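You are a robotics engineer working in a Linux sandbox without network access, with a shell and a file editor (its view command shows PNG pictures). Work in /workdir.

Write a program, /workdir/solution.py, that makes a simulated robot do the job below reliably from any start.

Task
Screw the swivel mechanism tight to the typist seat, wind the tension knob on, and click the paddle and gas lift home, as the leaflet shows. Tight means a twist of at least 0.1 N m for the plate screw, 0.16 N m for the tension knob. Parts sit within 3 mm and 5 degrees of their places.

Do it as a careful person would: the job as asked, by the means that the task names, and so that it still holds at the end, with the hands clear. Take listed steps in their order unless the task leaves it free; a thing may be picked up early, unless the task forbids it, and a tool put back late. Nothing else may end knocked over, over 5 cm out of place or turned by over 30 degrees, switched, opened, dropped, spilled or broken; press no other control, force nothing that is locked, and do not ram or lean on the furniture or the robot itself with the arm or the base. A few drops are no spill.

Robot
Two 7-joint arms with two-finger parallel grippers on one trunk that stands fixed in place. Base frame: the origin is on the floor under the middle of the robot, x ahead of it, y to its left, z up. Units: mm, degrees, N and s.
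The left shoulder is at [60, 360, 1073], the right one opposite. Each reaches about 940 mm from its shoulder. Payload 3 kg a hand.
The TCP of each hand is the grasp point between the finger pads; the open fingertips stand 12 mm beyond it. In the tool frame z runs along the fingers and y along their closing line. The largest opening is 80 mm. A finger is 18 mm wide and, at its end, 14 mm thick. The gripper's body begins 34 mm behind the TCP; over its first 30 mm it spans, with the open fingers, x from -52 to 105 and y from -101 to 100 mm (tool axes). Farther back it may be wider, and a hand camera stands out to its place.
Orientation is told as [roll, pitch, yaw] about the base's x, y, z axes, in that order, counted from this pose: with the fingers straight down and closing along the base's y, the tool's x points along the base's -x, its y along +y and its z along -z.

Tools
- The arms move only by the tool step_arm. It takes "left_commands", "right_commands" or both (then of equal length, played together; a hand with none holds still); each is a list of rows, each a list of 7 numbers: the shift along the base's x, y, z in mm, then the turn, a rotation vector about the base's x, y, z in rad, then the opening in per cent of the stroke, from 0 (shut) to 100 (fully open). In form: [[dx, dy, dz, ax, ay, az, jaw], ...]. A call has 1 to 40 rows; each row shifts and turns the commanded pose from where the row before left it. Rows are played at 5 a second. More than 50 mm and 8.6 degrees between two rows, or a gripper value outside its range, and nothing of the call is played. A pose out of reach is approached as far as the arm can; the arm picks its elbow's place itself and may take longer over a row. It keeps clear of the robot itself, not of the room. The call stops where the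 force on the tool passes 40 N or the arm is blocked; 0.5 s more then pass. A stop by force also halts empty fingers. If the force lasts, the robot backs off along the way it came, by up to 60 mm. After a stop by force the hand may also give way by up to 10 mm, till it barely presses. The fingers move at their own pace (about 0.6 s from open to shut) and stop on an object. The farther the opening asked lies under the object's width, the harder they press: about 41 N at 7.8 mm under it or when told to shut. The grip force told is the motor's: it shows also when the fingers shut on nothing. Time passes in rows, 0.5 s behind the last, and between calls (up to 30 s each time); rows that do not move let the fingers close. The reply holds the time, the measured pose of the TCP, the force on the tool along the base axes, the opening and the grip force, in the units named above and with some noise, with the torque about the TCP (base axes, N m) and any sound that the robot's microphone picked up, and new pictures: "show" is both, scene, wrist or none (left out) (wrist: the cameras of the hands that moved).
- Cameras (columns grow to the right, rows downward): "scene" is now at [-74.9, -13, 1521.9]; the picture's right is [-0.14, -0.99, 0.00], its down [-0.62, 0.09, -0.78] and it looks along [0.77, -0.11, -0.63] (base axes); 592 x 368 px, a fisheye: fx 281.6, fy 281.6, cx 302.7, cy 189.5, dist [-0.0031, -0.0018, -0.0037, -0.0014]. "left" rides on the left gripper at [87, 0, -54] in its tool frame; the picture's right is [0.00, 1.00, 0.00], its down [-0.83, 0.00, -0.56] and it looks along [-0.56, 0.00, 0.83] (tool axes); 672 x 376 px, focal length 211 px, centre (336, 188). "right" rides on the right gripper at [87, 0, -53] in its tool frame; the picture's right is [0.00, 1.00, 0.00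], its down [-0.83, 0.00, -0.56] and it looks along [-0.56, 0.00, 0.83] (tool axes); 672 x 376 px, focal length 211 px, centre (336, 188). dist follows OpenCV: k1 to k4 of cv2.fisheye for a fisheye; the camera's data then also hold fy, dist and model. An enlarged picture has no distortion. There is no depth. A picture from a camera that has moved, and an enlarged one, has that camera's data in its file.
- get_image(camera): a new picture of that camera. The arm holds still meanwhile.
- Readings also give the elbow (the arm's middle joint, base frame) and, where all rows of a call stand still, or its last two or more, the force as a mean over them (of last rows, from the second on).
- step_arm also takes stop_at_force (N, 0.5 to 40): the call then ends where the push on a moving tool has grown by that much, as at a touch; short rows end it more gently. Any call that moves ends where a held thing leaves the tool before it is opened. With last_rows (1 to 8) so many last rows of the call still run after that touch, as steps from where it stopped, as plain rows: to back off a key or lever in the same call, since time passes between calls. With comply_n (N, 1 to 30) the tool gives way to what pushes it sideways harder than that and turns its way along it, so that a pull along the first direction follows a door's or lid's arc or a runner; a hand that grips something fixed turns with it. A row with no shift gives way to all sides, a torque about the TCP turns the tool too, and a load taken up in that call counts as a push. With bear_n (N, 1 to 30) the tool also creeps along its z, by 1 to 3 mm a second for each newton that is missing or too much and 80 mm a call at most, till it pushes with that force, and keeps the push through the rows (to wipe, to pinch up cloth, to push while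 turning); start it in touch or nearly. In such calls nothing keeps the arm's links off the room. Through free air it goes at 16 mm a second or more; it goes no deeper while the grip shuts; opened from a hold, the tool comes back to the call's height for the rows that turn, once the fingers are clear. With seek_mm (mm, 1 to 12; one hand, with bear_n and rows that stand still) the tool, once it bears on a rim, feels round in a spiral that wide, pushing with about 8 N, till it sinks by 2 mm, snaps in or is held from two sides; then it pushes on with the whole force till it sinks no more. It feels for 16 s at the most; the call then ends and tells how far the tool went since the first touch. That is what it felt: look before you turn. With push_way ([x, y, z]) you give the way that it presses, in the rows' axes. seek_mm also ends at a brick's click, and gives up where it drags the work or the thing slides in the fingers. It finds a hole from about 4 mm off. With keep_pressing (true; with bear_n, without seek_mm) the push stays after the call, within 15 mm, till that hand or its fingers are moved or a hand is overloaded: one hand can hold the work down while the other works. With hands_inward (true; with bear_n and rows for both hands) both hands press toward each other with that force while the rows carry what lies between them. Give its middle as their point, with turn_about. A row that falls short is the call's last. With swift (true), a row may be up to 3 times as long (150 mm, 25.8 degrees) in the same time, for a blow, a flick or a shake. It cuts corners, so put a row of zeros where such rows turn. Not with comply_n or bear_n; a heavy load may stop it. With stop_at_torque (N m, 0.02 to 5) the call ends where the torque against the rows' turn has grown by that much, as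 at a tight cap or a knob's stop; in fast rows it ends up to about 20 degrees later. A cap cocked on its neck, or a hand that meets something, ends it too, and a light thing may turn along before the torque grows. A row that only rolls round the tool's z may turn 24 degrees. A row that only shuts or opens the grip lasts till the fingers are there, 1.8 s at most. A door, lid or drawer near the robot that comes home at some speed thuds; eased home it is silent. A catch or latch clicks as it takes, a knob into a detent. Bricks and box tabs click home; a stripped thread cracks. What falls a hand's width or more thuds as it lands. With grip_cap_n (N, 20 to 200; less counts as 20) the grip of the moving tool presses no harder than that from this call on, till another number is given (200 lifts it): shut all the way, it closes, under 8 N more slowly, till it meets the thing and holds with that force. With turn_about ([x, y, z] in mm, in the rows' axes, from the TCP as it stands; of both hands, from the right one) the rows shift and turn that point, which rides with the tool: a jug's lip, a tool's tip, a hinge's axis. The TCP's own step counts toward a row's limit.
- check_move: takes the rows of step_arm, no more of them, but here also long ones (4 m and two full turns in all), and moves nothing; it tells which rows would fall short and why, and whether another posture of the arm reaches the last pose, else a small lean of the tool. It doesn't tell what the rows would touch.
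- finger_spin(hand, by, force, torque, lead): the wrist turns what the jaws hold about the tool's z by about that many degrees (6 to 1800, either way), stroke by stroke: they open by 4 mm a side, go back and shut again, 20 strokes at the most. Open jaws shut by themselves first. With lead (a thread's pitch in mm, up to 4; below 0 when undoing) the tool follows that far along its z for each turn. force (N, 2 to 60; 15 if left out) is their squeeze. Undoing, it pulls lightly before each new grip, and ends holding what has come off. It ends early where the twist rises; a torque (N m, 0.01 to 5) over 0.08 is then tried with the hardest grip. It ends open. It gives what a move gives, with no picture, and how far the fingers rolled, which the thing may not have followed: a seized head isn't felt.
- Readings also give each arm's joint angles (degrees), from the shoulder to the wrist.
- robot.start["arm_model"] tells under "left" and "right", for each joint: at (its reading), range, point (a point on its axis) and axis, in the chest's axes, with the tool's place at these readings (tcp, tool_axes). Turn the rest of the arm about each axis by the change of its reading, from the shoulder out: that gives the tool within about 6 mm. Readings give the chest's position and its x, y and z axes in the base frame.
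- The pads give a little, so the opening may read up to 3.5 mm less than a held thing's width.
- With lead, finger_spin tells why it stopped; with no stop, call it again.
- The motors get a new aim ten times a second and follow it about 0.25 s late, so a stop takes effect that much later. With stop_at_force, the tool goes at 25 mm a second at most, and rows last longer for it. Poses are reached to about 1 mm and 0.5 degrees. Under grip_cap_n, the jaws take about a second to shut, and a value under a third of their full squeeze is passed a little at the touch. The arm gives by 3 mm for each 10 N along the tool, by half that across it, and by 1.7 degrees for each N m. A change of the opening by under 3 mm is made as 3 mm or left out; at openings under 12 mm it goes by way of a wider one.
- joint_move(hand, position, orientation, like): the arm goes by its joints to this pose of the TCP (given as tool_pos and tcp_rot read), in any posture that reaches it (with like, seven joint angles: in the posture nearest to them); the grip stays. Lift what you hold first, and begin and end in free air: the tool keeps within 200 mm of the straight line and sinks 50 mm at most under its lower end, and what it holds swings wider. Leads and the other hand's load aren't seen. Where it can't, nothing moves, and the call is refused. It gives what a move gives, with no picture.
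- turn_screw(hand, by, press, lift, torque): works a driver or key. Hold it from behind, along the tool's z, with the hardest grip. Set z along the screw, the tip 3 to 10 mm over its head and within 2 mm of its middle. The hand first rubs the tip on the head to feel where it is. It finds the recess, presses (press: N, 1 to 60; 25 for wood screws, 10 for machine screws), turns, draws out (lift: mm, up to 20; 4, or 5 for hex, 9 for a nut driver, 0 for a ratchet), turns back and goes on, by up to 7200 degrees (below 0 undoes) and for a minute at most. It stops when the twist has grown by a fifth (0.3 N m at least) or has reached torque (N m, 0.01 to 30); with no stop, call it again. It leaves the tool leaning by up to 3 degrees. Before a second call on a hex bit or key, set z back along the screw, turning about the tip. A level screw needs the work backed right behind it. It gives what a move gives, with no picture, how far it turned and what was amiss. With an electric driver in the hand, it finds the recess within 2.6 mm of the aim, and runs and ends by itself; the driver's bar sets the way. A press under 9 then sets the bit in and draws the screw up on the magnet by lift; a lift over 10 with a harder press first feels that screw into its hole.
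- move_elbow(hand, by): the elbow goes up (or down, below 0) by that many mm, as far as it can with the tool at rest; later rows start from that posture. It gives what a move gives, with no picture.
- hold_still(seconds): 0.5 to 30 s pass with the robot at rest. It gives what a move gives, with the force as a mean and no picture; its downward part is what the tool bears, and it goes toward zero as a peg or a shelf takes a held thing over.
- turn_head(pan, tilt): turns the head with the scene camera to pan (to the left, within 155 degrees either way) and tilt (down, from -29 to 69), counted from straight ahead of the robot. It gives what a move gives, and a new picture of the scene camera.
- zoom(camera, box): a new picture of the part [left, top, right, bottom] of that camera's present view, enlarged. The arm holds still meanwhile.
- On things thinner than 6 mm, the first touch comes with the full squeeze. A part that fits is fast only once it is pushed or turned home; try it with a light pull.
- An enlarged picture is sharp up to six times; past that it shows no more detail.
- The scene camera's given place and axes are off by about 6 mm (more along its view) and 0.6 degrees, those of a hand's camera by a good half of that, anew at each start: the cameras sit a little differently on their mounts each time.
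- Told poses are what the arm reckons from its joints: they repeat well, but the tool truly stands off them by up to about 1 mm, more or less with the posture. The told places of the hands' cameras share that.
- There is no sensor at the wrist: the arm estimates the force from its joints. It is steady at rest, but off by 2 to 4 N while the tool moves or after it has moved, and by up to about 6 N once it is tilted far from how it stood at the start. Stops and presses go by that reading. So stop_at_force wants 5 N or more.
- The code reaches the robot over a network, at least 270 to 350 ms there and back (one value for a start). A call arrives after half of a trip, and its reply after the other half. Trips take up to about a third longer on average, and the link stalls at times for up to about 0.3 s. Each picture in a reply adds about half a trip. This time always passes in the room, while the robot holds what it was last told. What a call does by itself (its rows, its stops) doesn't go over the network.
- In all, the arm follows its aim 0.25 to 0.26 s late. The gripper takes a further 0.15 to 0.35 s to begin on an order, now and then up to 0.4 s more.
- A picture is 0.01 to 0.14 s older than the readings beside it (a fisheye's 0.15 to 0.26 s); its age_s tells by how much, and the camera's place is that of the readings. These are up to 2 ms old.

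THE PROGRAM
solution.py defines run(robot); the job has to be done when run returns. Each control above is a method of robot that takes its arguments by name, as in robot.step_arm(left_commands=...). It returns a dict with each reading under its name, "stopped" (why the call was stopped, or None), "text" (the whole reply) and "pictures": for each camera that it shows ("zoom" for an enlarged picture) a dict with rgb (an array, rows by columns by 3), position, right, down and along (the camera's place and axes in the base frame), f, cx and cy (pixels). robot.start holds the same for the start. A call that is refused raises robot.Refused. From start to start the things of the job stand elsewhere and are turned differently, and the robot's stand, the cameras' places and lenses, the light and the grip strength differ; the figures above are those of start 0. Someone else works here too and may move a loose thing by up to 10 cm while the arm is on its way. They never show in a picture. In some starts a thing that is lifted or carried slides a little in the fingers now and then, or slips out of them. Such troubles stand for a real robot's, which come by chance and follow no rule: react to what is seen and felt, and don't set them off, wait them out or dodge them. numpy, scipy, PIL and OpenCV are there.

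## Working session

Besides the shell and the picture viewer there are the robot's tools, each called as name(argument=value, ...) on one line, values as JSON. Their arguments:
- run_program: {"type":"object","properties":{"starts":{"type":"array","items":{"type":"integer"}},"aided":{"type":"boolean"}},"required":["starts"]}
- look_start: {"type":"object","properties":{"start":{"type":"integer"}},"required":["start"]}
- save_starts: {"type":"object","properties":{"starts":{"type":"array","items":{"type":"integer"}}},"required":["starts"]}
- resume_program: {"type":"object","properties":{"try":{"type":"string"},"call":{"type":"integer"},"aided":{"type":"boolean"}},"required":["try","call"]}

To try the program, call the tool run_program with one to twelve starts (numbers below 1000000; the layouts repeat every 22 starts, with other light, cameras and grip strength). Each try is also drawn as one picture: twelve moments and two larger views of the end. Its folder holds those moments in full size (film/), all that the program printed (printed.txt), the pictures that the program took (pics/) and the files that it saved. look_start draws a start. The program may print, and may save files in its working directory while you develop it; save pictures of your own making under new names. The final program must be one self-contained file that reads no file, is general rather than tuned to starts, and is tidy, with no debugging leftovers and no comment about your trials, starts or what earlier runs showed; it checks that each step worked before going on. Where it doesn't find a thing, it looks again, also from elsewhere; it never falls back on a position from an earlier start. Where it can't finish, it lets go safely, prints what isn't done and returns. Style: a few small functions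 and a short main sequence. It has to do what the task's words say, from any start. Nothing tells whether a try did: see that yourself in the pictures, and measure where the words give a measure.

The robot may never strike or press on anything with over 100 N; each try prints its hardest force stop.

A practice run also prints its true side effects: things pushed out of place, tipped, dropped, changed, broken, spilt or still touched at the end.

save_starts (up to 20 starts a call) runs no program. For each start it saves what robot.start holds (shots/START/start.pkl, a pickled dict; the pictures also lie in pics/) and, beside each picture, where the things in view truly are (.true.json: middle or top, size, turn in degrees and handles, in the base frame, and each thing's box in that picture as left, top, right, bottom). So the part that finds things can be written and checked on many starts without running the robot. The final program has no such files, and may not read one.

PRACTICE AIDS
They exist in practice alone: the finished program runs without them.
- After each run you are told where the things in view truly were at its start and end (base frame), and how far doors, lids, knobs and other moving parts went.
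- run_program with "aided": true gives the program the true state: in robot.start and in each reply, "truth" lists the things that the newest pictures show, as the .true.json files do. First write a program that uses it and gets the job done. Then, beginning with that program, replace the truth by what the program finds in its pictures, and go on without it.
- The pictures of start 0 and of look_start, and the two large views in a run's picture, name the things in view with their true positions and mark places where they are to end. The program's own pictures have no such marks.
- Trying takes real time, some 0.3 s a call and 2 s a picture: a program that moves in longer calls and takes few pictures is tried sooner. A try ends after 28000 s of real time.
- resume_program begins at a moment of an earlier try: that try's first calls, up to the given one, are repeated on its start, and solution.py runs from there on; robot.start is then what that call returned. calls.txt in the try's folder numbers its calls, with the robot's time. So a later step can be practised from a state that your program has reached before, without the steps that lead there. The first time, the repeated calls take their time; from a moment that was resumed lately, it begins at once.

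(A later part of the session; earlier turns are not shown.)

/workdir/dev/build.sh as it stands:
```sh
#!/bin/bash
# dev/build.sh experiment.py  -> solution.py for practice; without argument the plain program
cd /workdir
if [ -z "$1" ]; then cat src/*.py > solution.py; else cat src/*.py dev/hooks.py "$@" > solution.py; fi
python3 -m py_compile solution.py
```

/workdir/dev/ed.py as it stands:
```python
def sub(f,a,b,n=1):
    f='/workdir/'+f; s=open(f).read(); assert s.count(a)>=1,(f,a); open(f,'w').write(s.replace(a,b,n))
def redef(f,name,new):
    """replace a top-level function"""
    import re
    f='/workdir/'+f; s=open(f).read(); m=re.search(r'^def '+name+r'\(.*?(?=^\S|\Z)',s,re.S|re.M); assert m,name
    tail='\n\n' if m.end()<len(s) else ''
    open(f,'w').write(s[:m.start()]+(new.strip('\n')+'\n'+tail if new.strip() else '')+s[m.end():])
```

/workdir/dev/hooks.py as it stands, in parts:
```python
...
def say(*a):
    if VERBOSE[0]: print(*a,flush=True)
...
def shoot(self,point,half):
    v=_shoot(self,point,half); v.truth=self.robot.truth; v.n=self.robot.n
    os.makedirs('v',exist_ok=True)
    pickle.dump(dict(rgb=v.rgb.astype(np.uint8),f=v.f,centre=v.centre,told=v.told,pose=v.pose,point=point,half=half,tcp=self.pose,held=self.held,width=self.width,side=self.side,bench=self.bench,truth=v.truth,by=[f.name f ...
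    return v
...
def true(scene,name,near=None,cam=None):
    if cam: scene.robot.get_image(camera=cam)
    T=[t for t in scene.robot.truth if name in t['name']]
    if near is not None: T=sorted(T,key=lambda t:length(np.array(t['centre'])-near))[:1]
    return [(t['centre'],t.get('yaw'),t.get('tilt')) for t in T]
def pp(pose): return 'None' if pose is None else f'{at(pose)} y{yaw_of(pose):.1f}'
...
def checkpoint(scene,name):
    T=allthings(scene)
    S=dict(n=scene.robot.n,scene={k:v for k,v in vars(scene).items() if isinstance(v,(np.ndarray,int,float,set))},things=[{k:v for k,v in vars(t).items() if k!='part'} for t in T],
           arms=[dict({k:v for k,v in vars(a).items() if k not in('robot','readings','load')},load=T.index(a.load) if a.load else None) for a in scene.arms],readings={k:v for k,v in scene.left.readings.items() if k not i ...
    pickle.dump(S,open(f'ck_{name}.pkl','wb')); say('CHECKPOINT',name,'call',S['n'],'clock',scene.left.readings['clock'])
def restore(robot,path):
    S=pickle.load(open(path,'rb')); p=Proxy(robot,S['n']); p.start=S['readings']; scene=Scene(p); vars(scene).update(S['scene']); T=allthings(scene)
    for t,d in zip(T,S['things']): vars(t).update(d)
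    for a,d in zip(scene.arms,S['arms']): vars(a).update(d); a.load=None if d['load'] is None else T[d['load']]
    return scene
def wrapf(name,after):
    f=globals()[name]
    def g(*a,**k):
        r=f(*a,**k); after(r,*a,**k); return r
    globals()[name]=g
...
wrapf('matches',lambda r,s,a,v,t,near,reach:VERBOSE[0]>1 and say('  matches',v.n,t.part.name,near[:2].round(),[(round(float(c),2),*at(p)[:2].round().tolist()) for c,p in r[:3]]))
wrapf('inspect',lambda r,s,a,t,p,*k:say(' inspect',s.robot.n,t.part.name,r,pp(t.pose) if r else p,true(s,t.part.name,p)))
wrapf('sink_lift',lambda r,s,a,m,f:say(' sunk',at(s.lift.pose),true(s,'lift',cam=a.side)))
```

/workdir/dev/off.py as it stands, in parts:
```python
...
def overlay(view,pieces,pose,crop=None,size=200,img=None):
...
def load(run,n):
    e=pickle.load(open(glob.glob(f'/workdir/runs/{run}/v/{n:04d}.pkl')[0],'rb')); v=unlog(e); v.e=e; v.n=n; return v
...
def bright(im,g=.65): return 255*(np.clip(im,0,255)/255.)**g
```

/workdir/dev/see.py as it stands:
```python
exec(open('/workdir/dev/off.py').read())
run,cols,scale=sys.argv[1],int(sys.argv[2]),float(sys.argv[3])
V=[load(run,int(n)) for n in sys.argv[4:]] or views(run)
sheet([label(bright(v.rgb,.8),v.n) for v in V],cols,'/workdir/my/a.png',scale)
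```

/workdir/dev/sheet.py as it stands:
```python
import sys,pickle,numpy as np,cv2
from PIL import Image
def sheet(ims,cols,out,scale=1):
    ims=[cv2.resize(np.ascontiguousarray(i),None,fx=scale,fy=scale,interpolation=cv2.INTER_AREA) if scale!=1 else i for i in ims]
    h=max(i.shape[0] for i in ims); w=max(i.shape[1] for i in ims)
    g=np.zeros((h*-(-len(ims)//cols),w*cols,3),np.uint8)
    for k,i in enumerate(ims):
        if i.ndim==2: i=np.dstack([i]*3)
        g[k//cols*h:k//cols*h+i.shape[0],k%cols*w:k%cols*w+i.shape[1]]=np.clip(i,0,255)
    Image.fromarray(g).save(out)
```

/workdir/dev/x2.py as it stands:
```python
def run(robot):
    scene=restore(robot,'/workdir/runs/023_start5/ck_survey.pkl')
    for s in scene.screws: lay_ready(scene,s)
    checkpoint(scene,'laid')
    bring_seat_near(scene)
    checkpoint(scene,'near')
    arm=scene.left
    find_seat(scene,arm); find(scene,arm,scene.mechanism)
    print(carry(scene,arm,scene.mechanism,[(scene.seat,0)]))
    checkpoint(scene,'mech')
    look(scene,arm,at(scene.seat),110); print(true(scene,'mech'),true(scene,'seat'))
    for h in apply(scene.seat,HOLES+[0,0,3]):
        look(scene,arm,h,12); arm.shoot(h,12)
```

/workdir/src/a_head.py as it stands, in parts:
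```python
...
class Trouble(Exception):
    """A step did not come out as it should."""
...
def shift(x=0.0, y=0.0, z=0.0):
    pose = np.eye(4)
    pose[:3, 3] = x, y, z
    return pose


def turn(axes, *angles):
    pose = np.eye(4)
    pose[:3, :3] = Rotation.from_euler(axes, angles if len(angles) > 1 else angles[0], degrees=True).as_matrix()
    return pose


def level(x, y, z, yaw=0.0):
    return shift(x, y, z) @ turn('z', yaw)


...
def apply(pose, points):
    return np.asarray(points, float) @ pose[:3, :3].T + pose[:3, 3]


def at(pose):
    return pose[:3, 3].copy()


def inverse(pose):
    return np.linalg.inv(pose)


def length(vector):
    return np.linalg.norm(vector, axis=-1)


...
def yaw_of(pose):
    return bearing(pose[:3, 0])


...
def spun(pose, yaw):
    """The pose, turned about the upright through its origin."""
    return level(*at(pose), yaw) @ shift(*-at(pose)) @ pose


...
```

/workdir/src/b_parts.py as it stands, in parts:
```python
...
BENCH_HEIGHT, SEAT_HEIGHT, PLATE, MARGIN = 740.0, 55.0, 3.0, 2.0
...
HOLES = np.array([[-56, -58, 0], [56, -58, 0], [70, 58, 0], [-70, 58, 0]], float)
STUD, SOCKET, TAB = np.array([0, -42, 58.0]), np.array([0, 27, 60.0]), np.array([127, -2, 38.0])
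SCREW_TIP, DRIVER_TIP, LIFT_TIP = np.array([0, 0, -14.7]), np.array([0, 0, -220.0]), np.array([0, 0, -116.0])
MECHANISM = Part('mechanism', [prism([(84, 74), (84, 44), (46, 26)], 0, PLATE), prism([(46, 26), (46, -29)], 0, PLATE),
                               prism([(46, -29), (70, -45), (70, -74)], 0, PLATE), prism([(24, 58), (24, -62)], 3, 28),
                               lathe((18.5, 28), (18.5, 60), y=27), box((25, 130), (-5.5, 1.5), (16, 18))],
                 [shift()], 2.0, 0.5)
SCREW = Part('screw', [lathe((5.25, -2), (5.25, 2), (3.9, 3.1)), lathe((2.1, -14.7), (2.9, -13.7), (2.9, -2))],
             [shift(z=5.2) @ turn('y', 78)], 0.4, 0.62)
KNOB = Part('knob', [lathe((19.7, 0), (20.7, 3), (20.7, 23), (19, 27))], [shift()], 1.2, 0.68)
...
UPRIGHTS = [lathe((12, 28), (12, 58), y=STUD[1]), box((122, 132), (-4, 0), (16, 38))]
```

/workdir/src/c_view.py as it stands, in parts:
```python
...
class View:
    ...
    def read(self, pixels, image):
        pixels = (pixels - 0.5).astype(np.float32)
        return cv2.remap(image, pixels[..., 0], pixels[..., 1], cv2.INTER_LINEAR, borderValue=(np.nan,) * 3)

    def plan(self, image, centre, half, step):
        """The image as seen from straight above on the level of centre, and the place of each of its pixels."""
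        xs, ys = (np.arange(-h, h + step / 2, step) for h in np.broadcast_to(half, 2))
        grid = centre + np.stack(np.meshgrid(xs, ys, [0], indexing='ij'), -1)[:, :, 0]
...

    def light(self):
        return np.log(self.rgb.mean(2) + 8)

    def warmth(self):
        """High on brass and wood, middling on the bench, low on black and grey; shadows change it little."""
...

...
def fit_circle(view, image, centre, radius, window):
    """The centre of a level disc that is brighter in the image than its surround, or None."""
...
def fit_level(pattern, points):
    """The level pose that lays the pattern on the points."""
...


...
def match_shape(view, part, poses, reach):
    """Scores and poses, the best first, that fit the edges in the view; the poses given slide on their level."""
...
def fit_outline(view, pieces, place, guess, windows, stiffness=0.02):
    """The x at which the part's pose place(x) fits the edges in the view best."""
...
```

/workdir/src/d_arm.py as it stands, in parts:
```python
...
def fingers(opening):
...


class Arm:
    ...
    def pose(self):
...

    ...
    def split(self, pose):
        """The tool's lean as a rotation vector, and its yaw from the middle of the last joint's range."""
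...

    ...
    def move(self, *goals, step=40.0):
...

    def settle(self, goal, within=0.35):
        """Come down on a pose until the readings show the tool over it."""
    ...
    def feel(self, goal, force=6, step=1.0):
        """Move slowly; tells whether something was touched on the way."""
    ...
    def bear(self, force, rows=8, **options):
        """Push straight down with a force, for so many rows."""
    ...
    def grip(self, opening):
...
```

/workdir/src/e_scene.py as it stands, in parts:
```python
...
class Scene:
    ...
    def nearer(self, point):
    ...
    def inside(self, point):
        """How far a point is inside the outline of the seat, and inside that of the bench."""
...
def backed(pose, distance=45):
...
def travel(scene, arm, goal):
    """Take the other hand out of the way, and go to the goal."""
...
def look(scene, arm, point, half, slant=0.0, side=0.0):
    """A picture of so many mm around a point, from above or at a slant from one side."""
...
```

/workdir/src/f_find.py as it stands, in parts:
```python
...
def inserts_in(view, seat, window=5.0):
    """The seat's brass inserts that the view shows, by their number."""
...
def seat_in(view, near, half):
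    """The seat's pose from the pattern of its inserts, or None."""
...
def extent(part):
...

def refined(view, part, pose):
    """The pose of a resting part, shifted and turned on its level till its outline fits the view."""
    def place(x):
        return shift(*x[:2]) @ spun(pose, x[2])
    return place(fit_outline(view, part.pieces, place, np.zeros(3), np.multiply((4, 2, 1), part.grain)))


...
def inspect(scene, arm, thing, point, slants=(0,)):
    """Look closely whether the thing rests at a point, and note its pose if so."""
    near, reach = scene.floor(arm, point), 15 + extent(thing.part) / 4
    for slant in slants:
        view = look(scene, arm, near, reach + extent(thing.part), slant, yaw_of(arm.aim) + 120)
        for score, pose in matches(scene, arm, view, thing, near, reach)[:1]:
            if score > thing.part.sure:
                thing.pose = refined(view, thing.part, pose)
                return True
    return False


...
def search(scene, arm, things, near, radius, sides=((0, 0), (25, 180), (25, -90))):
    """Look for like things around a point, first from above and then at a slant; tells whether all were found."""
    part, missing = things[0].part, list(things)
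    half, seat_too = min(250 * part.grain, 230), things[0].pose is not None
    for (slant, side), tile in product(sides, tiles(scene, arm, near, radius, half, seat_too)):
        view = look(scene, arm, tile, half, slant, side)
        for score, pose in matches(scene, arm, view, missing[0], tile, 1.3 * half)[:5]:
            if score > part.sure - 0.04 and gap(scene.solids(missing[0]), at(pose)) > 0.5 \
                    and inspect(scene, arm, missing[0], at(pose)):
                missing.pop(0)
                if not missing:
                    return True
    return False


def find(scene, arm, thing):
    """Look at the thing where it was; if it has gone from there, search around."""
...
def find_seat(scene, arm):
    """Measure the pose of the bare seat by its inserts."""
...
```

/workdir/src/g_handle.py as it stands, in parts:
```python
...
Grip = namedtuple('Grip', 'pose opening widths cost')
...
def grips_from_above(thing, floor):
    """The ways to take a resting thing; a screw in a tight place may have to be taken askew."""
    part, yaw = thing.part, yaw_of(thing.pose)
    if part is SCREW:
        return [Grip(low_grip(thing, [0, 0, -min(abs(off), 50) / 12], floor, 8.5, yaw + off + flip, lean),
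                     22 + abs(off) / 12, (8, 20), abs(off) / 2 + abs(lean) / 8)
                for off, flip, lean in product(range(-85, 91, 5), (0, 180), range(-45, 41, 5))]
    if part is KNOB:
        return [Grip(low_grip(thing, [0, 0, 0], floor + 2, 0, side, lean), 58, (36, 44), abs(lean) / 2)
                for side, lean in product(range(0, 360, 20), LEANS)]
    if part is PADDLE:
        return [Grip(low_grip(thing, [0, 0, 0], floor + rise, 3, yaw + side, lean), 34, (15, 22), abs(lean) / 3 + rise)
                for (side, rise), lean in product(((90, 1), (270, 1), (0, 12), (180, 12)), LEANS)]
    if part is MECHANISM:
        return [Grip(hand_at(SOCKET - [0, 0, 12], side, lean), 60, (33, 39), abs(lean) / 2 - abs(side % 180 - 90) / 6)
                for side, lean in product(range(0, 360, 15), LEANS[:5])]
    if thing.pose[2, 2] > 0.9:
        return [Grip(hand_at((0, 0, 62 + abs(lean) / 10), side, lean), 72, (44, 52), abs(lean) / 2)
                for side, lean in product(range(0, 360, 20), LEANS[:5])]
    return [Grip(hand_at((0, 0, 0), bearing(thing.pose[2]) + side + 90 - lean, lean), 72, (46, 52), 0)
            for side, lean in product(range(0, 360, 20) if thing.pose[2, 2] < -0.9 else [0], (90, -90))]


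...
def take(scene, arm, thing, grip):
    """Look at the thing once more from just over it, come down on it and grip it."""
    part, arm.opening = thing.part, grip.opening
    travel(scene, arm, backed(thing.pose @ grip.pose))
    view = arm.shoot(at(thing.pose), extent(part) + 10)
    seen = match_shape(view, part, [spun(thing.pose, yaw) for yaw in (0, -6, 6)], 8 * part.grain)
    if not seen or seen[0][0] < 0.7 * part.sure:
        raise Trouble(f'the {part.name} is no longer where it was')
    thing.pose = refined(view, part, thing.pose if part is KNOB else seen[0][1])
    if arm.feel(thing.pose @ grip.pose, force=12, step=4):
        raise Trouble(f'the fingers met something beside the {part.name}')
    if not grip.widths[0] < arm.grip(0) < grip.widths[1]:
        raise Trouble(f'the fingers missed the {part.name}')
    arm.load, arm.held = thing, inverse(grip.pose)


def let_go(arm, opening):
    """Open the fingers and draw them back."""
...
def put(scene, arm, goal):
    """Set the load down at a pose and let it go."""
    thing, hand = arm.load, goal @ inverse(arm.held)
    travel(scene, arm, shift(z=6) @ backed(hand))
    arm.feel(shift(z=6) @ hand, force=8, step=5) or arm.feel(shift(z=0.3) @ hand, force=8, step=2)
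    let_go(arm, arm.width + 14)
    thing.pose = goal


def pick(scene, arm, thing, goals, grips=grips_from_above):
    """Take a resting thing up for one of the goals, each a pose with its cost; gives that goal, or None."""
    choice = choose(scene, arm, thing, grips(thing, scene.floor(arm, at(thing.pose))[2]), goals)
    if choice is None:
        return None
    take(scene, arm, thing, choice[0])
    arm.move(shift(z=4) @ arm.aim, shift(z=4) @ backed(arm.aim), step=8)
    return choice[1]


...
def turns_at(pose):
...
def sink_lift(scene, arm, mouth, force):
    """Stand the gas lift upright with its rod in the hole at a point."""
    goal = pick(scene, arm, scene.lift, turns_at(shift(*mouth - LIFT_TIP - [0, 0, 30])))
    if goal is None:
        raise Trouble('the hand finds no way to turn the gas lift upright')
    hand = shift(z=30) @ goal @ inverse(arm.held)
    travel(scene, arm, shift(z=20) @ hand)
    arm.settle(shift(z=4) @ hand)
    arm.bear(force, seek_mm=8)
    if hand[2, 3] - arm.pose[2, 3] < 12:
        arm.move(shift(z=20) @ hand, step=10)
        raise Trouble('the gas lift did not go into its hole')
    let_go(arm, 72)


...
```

View /workdir/my/a.png

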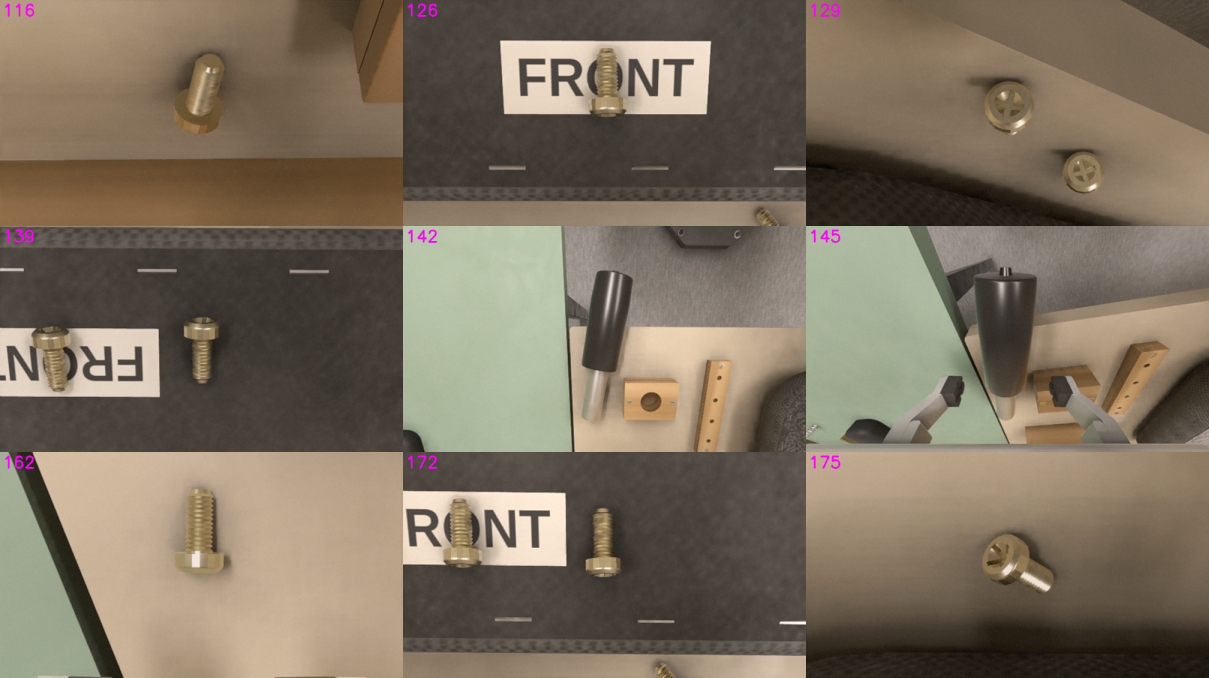

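View /workdir/runs/029_start5/film.png

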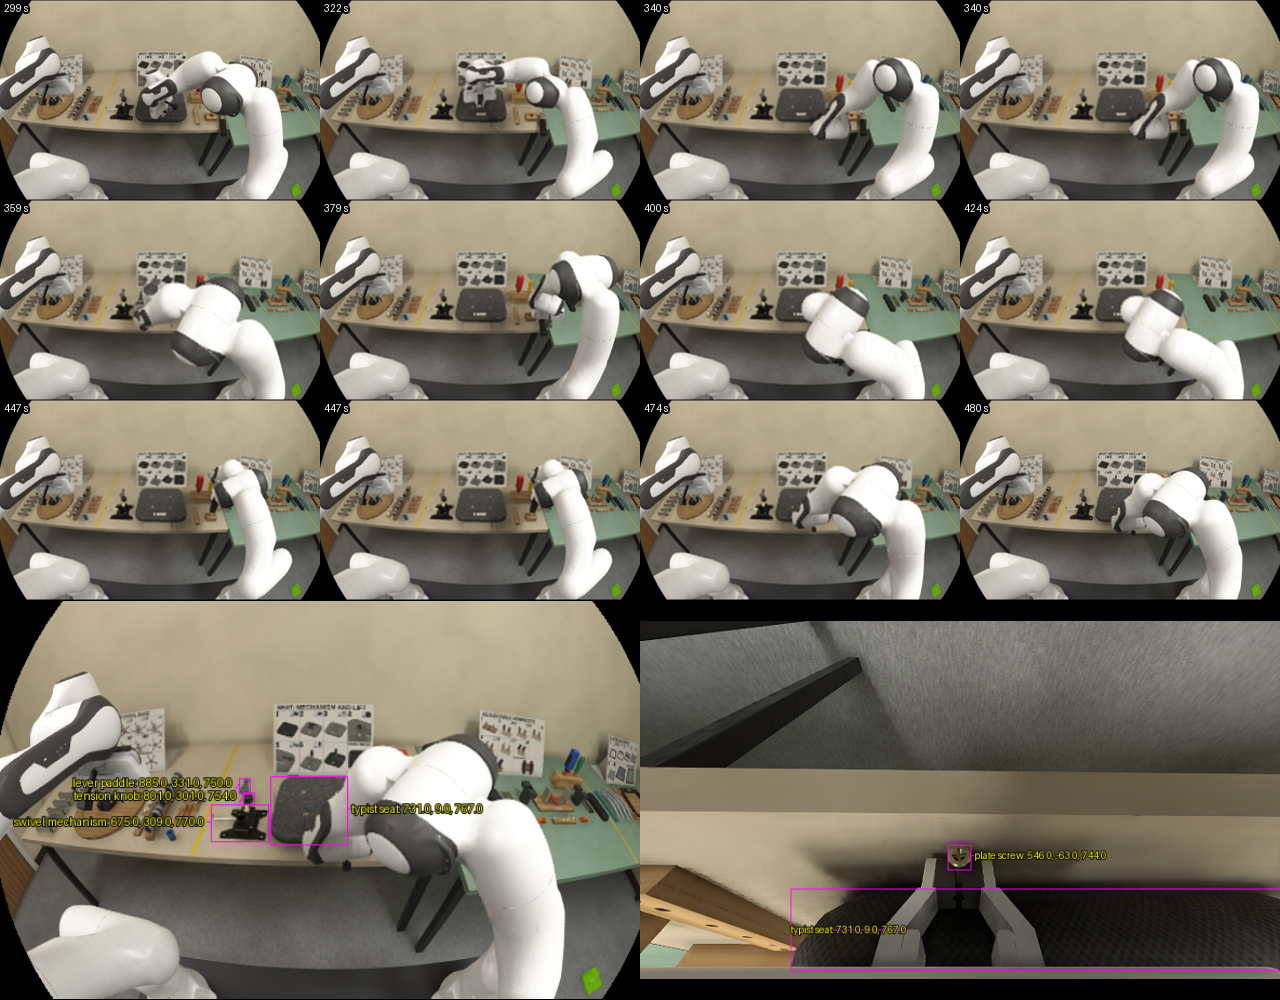

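```bash
cd /workdir; python3 - <<'E'
exec(open('/workdir/dev/ed.py').read())
sub('src/g_handle.py','22 + abs(off) / 12, (8, 20)','22 + abs(off) / 12, (4, 20)')
sub('src/g_handle.py','''    arm.bear(force, seek_mm=8)
''','''    if arm.feel(shift(z=-20) @ hand, step=2):
        arm.bear(force, seek_mm=8)
    arm.bear(force, rows=15)
''')
sub('dev/hooks.py',"wrapf('inspect',","wrapf('carry',lambda r,s,a,t,g:say(' carried',r,a.side,t.part.name,'#',s.robot.n))\nwrapf('inspect',")
E
grep -n "wrapf('take'" dev/hooks.py | cut -c1-100; dev/build.sh dev/x2.py
```

```text
(no output)
```

resume_program(try="023_start5", call=113, aided=true)

```text
start 5: the program ran to its end; ended at 600 s after 125 calls; force stops 0; side effects: none; picture: runs/030_start5/film.png
truly, at the start (base frame, mm): typist seat middle [731.0, 9.0, 767.0], turned -90.0 degrees; swivel mechanism middle [675.0, 309.0, 770.0], turned 88.0 degrees; plate screw middle [533.0, -99.0, 744.0], turned -14.0 degrees; plate screw middle [550.0, -60.0, 744.0], turned 91.0 degrees; plate screw middle [648.0, -421.0, 744.0], turned -150.0 degrees; plate screw middle [726.0, -280.0, 744.0], turned 167.0 degrees; tension knob middle [801.0, 301.0, 754.0], turned -42.0 degrees; lever paddle middle [885.0, 331.0, 750.0], turned -180.0 degrees; short gas lift middle [547.0, -404.0, 765.0], turned 89.0 degrees; electric cross screwdriver middle [805.0, -263.0, 899.0], turned -90.0 degrees; way bar (green end pushed in: it drives in; red: o middle [800.0, -263.0, 848.0], slid to 5.0 (shut -5.0, open 5.0); cross screwdriver middle [805.0, -348.0, 841.0], turned -90.0 degrees; electric cross screwdriver shaft middle [806.0, -263.0, 795.0], turned to -0.0 degrees (shut 0.0, open 360.0)
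truly, at the end (base frame, mm): typist seat middle [667.0, 10.0, 767.0], turned -90.0 degrees; swivel mechanism middle [664.0, -15.0, 825.0], turned -90.0 degrees; plate screw middle [538.0, -28.0, 799.0], turned -53.0 degrees; plate screw middle [539.0, -72.0, 799.0], turned 51.0 degrees; plate screw middle [538.0, 95.0, 799.0], turned 54.0 degrees; plate screw middle [541.0, 12.0, 799.0], turned 51.0 degrees; tension knob middle [801.0, 301.0, 754.0], turned -42.0 degrees; lever paddle middle [885.0, 331.0, 750.0], turned -180.0 degrees; short gas lift middle [616.0, -335.0, 841.0], turned 129.0 degrees; electric cross screwdriver middle [805.0, -263.0, 899.0], turned -90.0 degrees; leaflet middle [1065.0, 10.0, 873.0], turned -90.0 degrees
truly, parts that move: way bar (green end pushed in: it drives in; red: o slides from -5 (shut) to 5 (open) mm: 5 at the start, 5 to 5 on the way, 5 at the end; electric cross screwdriver shaft turns from 0 (shut) to 360 (open) degrees: -0 at the start, -0 to -0 on the way, -0 at the end
 carried True right screw # 124
 inspect 126 screw True [603.8  12.6 800.4] y177.0 [([608.0, 11.0, 799.0], 49.0, 78)]
 carried True right screw # 137
 inspect 139 screw True [599.9 -30.  800.4] y179.8 [([605.0, -31.0, 799.0], -50.0, 78)]
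 carried False right screw # 139
 carried False left screw # 139
 inspect 142 gas lift True [ 530.5 -399.9  765.2] y170.0 [([547.0, -404.0, 765.0], 89.0, 91)]
 carried False right gas lift # 142
 sunk [ 616.8 -334.4  853.3] [([616.0, -335.0, 841.0], 129.0, 0)]
 carried True right screw # 171
 inspect 173 screw True [600.7  95.9 800.4] y-179.0 [([606.0, 95.0, 799.0], 53.0, 78)]
 carried True right screw # 184
 inspect 186 screw True [602.6 -71.2 800.4] y142.8 [([606.0, -75.0, 799.0], 13.0, 78)]
 carried True right screw # 197
 inspect 199 screw True [603.2 -72.9 800.4] y177.3 [([608.0, -74.0, 799.0], 50.0, 78)]
CHECKPOINT laid call 199 clock 509.1
CHECKPOINT near call 209 clock 543.3
 inspect 213 mechanism True [671.5 285.  739.1] y88.5 [([675.0, 309.0, 770.0], 88.0, 0)]
 carried True left mechanism # 224
True
CHECKPOINT mech call 224 clock 577.3
[([664.0, -15.0, 825.0], -90.0, 0)] [([667.0, 10.0, 767.0], -90.0, 0)]
```

```bash
cd /workdir; ls runs/030_start5/v | tr '\n' ' '; python3 dev/see.py 030_start5 3 .7 $(ls runs/030_start5/v | tail -12 | sed 's/.pkl//'); tail -c 600 dev/hooks.py; grep -c "" dev/hooks.py; grep -n "^wrapf" dev/hooks.py | cut -c1-40
```

```text
0116.pkl 0126.pkl 0129.pkl 0139.pkl 0142.pkl 0145.pkl 0163.pkl 0173.pkl 0176.pkl 0186.pkl 0189.pkl 0199.pkl 0209.pkl 0211.pkl 0213.pkl 0216.pkl 0226.pkl 0228.pkl 0229.pkl 0231.pkl 0232.pkl 0234.pkl 0235.pkl 0237.pkl 0238.pkl round(2).tolist(),pp(s.seat),true(s,'seat')))
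wrapf('find_driver',lambda r,s:say('driver',at(s.station),true(s,'electric')))
wrapf('matches',lambda r,s,a,v,t,near,reach:VERBOSE[0]>1 and say('  matches',v.n,t.part.name,near[:2].round(),[(round(float(c),2),*at(p)[:2].round().tolist()) for c,p in r[:3]]))
wrapf('carry',lambda r,s,a,t,g:say(' carried',r,a.side,t.part.name,'#',s.robot.n))
wrapf('inspect',lambda r,s,a,t,p,*k:say(' inspect',s.robot.n,t.part.name,r,pp(t.pose) if r else p,true(s,t.part.name,p)))
wrapf('sink_lift',lambda r,s,a,m,f:say(' sunk',at(s.lift.pose),true(s,'lift',cam=a.side)))
69
63:wrapf('overview',lambda r,s:say('over
64:wrapf('calibrate',lambda r,s,a:say('c
65:wrapf('find_driver',lambda r,s:say('d
66:wrapf('matches',lambda r,s,a,v,t,near
67:wrapf('carry',lambda r,s,a,t,g:say(' 
68:wrapf('inspect',lambda r,s,a,t,p,*k:s
69:wrapf('sink_lift',lambda r,s,a,m,f:sa
```

View /workdir/my/a.png

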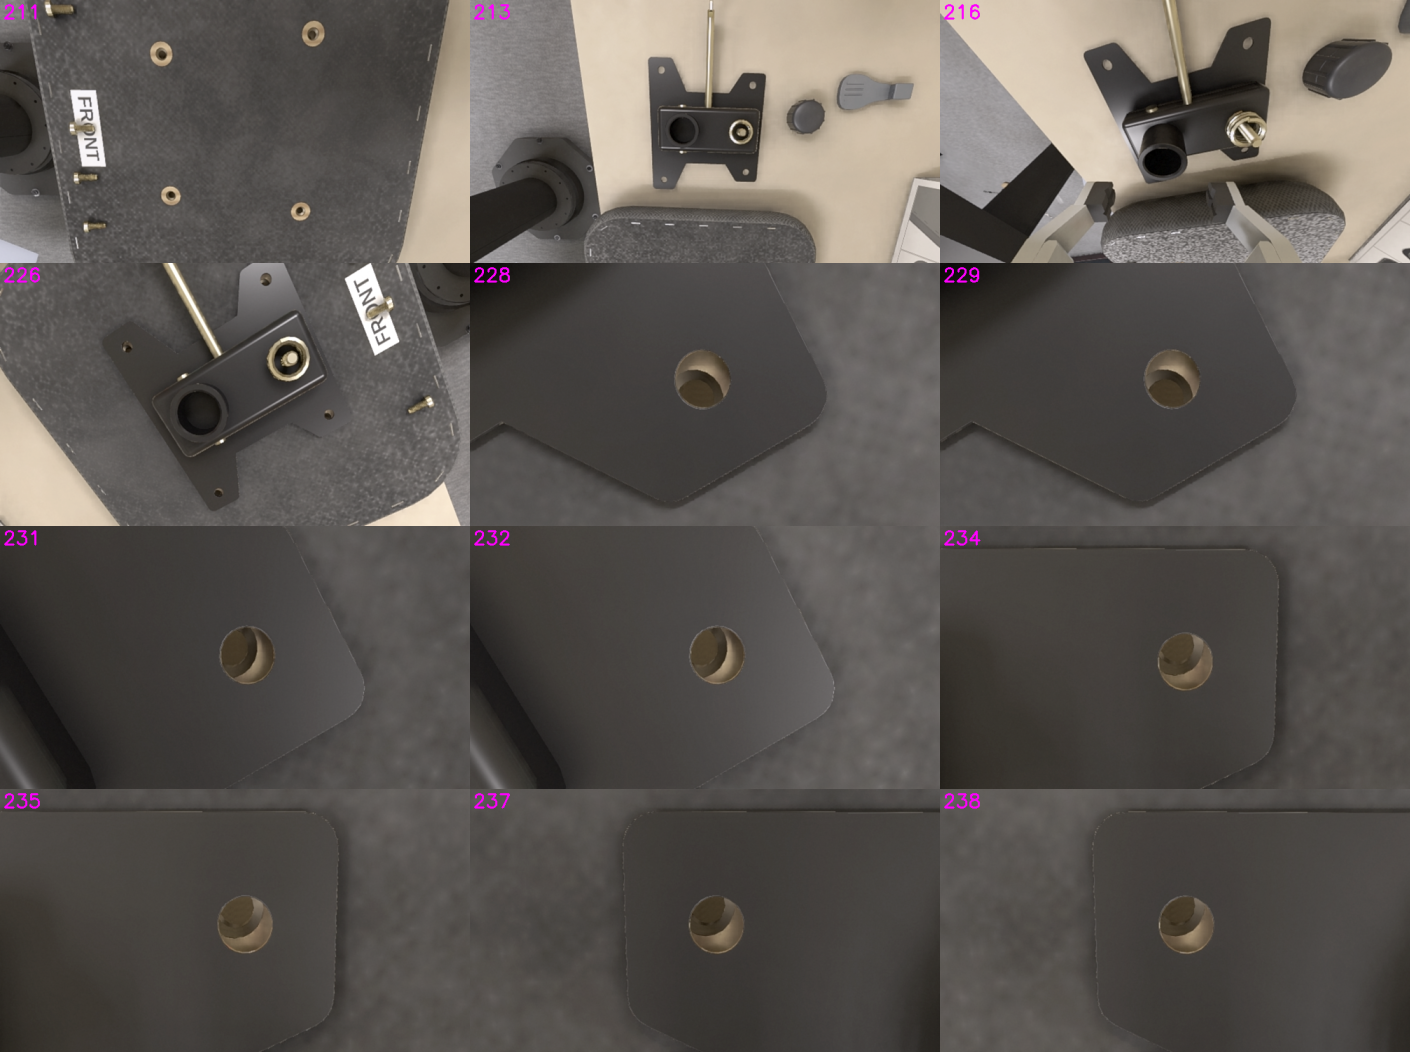

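```bash
cd /workdir; cat >> dev/hooks.py <<'E'
wrapf('take',lambda r,s,a,t,g:(say(' take',a.side,t.part.name,pp(t.pose),'lean',a.split(a.pose)[0][:2].round(),'cost',round(g.cost,1),'w',a.width,'#',s.robot.n)))
wrapf('move_both',lambda r,s,*a,**k:r and say('  both',r,at(s.left.pose),s.left.force,at(s.right.pose),s.right.force))
wrapf('find_seat',lambda r,s,a:say('seat',a.side,pp(s.seat),true(s,'seat')))
E
python3 - <<'E'
exec(open('/workdir/dev/off.py').read())
ims=[]
S=pickle.load(open('/workdir/runs/030_start5/ck_mech.pkl','rb')); seat=S['scene']['seat']; print(seat)
for n in (228,231,234,237):
    v=load('030_start5',n); p=v.e['point']
    c=fit_circle(v,v.warmth(),p,4.5,3.5); print(n,p,c,at(v.pose)-p)
    for img in (v.rgb*2, np.dstack([(v.warmth()+.1)*300]*3), np.dstack([(v.light()-3)*100]*3)):
        im,g=v.plan(img.astype(np.float32),p,8,.05); ims.append(np.nan_to_num(im).clip(0,255).astype(np.uint8))
v=load('030_start5',211)
for k,c in inserts_in(v,seat).items():
    im,g=v.plan(v.rgb,c,8,.05); ims.append(np.nan_to_num(im).clip(0,255).astype(np.uint8))
sheet(ims,6,'/workdir/my/a.png',.7)
E
```

```text
[[  0.     1.     0.   664.37]
 [ -1.     0.     0.    11.92]
 [  0.     0.     1.   794.1 ]
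 [  0.     0.     0.     1.  ]]
228 [606.25  67.8  797.1 ] [604.31  65.5  797.1 ] [ -5.7   -1.37 143.61]
231 [606.48 -44.2  797.1 ] [604.24 -45.65 797.1 ] [ -0.41  -2.73 144.09]
234 [722.51 -57.96 797.1 ] [719.96 -59.82 797.1 ] [  2.39  -3.46 142.9 ]
237 [722.22  82.04 797.1 ] [719.59  79.92 797.1 ] [  1.58  -3.36 143.11]
```

View /workdir/my/a.png

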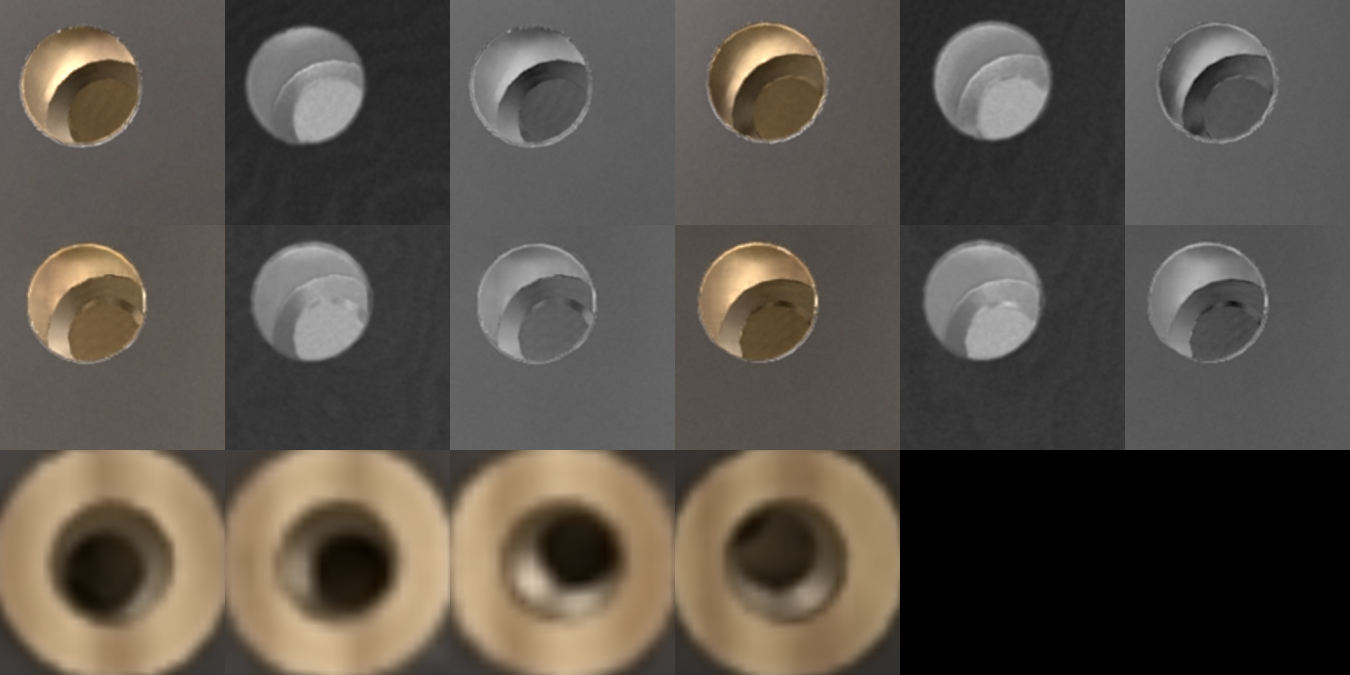

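```bash
cd /workdir; python3 - <<'E'
exec(open('/workdir/dev/off.py').read())
S=pickle.load(open('/workdir/runs/030_start5/ck_mech.pkl','rb')); seat=S['scene']['seat']
v=load('030_start5',226); p=at(seat)
m=match_shape(v,MECHANISM,[level(*p,yaw) for yaw in range(0,360,6)],50)
print([(round(float(c),2),at(q),yaw_of(q)) for c,q in m[:3]])
r=refined(v,MECHANISM,m[0][1]); print(at(r),yaw_of(r))
P=np.array([[604.31,65.5,794.1],[604.24,-45.65,794.1],[719.96,-59.82,794.1],[719.59,79.92,794.1]]); t=fit_level(HOLES,P); print(at(t),yaw_of(t), apply(t,HOLES)-P)
ims=[overlay(v,MECHANISM.pieces+UPRIGHTS,t,img=bright(v.rgb))]
print(seat_in(v,p+[0,0,3],100))
for n in (213,216):
    v=load('030_start5',n); q=level(671.5,285,739.1,88.5); r=refined(v,MECHANISM,q); print(n,at(r),yaw_of(r))
    cs=[fit_circle(v,v.light(),h,4.2,3) for h in apply(r,HOLES+[0,0,1.5])]; print(cs)
    if all(c is not None for c in cs): t=fit_level(HOLES,np.array(cs)); print(at(t),yaw_of(t))
    ims.append(overlay(v,MECHANISM.pieces+UPRIGHTS,r,img=bright(v.rgb)))
sheet(ims,1,'/workdir/my/a.png',1.5)
E
```

```text
[(0.46, array([662.37,   9.92, 794.1 ]), np.float64(-90.00000000000001))]
[662.13   9.44 794.1 ] -89.5798886589527
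[662.02   9.99 794.1 ] -89.92891665257812 [[-0.35  0.42  0.  ]
 [-0.15 -0.43  0.  ]
 [ 0.15 -0.12  0.  ]
 [ 0.35  0.14  0.  ]]
None
213 [671.53 285.06 739.1 ] 88.49184036918658
[array([728.56, 227.49, 740.6 ]), array([731.14, 339.77, 740.6 ]), array([615.18, 356.63, 740.6 ]), array([611.74, 216.12, 740.6 ])]
[671.65 285.   740.6 ] 88.64099242722612
216 [672.35 284.38 739.1 ] 88.73066237029346
[array([729.12, 226.61, 740.6 ]), array([732.04, 339.4 , 740.6 ]), array([615.76, 356.14, 740.6 ]), None]
```

View /workdir/my/a.png

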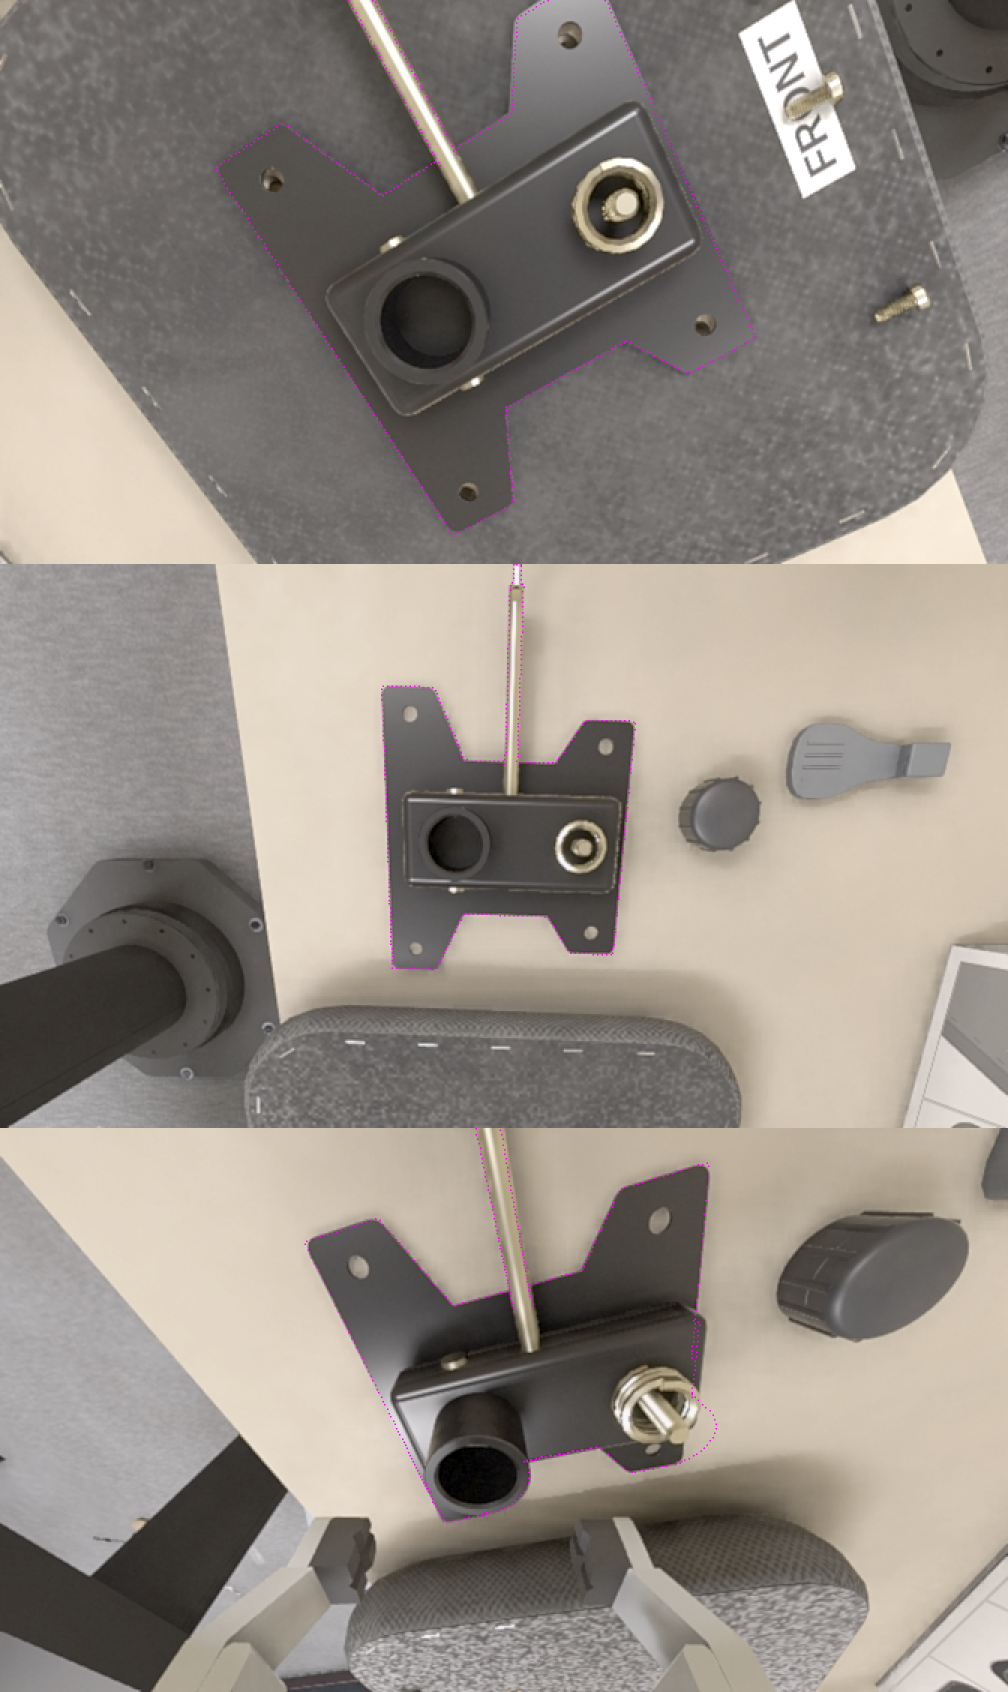

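```bash
cd /workdir; grep "matches.*mech" runs/023_start5/printed.txt runs/022*/printed.txt | head -5; python3 - <<'E'
exec(open('/workdir/dev/ed.py').read())
sub('src/f_find.py','''            if score > thing.part.sure:''','''            if score > sure(scene, thing, near):''')
sub('src/f_find.py','''if score > part.sure - 0.04 and''','''if score > sure(scene, missing[0], tile) - 0.04 and''')
sub('src/f_find.py','''def refined(view''','''def sure(scene, thing, point):
    """The score that a match needs; the dark parts show less of their outline on the dark seat."""
    return thing.part.sure * (0.6 if thing.part is not SCREW and scene.inside(point)[0] > 0 else 1)


def refined(view''')
sub('src/g_handle.py','seen[0][0] < 0.7 * part.sure','seen[0][0] < 0.7 * sure(scene, thing, at(thing.pose))')
redef('src/g_handle.py','take','''
def close_on(arm, thing, grip):
    """Come down on the thing from behind the grip, and grip it."""
    if arm.feel(thing.pose @ grip.pose, force=12, step=4):
        raise Trouble(f'the fingers met something beside the {thing.part.name}')
    if not grip.widths[0] < arm.grip(0) < grip.widths[1]:
        raise Trouble(f'the fingers missed the {thing.part.name}')
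    arm.load, arm.held = thing, inverse(grip.pose)
    arm.move(shift(z=4) @ arm.aim, step=4)


def take(scene, arm, thing, grip):
    """Look at the thing once more from just over it, and take it up."""
    part, arm.opening = thing.part, grip.opening
    travel(scene, arm, backed(thing.pose @ grip.pose))
    view = arm.shoot(at(thing.pose), extent(part) + 10)
    seen = match_shape(view, part, [spun(thing.pose, yaw) for yaw in (0, -6, 6)], 8 * part.grain)
    if not seen or seen[0][0] < 0.7 * sure(scene, thing, at(thing.pose)):
        raise Trouble(f'the {part.name} is no longer where it was')
    thing.pose = refined(view, part, thing.pose if part is KNOB else seen[0][1])
    close_on(arm, thing, grip)
    arm.move(backed(arm.aim), step=8)
''')
sub('src/g_handle.py','''    arm.move(shift(z=4) @ arm.aim, shift(z=4) @ backed(arm.aim), step=8)
''','')
sub('src/g_handle.py','''    let_go(arm, arm.width + 14)
    thing.pose = goal
''','''    hand = arm.pose
    let_go(arm, arm.width + 14)
    thing.pose = goal
    return hand
''')
sub('src/g_handle.py','"""Set the load down at a pose and let it go."""','"""Set the load down at a pose and let it go; gives the pose of the hand as it opened."""')
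E
cat > src/i_assemble.py <<'E'


# ---------------------------------------------------------------- the steps of the leaflet

def plate_hole(scene, arm, k):
    """The middle of a hole in the plate, with the brass of an insert under it; or None."""
    hole = apply(scene.mechanism.pose, HOLES[k] + [0, 0, PLATE])
    view = look(scene, arm, hole, 12)
    return fit_circle(view, view.warmth(), hole, 4.2, 3.5)


def place_mechanism(scene):
    """Set the mechanism on the seat, and shift it till its holes lie over the inserts."""
    arm, mechanism = scene.left, scene.mechanism
    find(scene, arm, mechanism)
    find_seat(scene, arm)
    if pick(scene, arm, mechanism, [(scene.seat, 0)]) is None:
        raise Trouble('the hand finds no way to bring the mechanism to the seat')
    for _ in range(6):
        hand = put(scene, arm, scene.seat)
        find(scene, arm, mechanism)
        holes = [plate_hole(scene, arm, k) for k in range(len(HOLES))]
        if all(hole is not None for hole in holes):
            mechanism.pose = fit_level(HOLES, np.array(holes) - [0, 0, PLATE])
            if length(apply(mechanism.pose, HOLES) - apply(scene.seat, HOLES)).max() < 0.7:
                return
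        arm.opening = 60
        travel(scene, arm, backed(hand))
        close_on(arm, mechanism, Grip(inverse(mechanism.pose) @ hand, 60, (33, 39), 0))
    raise Trouble('the holes of the mechanism did not come over the inserts')


def held_screw(arm):
    """Measure how the screw sits between the fingers."""
    def place(x):
        return arm.pose @ shift(*x[:3] * [1, 0.2, 1]) @ arm.held @ turn('yx', x[3], x[4] / 2)
    view = arm.shoot(apply(arm.pose @ arm.held, SCREW_TIP / 2), 14)
    arm.held = inverse(arm.pose) @ place(fit_outline(view, SCREW.pieces, place, np.zeros(5), (2, 1, 0.5), 0.3))


def set_screw(scene, k):
    """Stand one of the screws that lie ready in a hole."""
    arm = scene.nearer(apply(scene.seat, HOLES[k]))
    screw = max((screw for screw in scene.screws if not screw.fitted), key=lambda screw: arm.sign * screw.pose[1, 3])
    hole = plate_hole(scene, arm, k)
    find(scene, arm, screw)
    goal = pick(scene, arm, screw, turns_at(shift(*hole - SCREW_TIP - [0, 0, 6])), level_grips)
    travel(scene, arm, shift(z=30) @ goal @ inverse(arm.held))
    say('held', arm.held[:3,2:].T)
    held_screw(arm)
    say('held', arm.held[:3,2:].T)
    hand = goal @ inverse(arm.held)
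    arm.move(shift(z=30) @ hand)
    arm.shoot(hole, 14)
    arm.settle(shift(z=8) @ hand)
    arm.shoot(hole, 14)
    say(arm.feel(hand), at(arm.pose) - at(hand), arm.force)
    arm.shoot(hole, 14)
    let_go(arm, 22)
    screw.fitted = True
    arm.shoot(hole, 14)
    say(true(scene, 'plate screw', hole))
    look(scene, arm, hole, 12)
E
cat > dev/x3.py <<'E'
def run(robot):
    scene=restore(robot,'/workdir/runs/030_start5/ck_near.pkl')
    place_mechanism(scene)
    checkpoint(scene,'mech')
    for k in range(4): set_screw(scene,k)
    checkpoint(scene,'set')
    arm=scene.left
    for p in (STUD,SOCKET,TAB):
        for slant,side in ((0,0),(40,0),(40,90)):
            look(scene,arm,apply(scene.mechanism.pose,p),25,slant,side+yaw_of(scene.seat))
E
cat >> dev/hooks.py <<'E'
wrapf('plate_hole',lambda r,s,a,k:say('  hole',k,a.side,None if r is None else (r-apply(s.seat,HOLES[k]))[:2]))
E
dev/build.sh dev/x3.py
```

```text
runs/023_start5/printed.txt:  matches 21 mechanism [686. 327.] [(0.82, 672.0, 287.0), (0.41, 796.0, 515.0), (0.33, 752.0, 361.0)]
runs/023_start5/printed.txt:  matches 23 mechanism [672. 287.] [(0.81, 672.0, 285.0), (0.24, 696.0, 239.0), (0.21, 716.0, 297.0)]
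```

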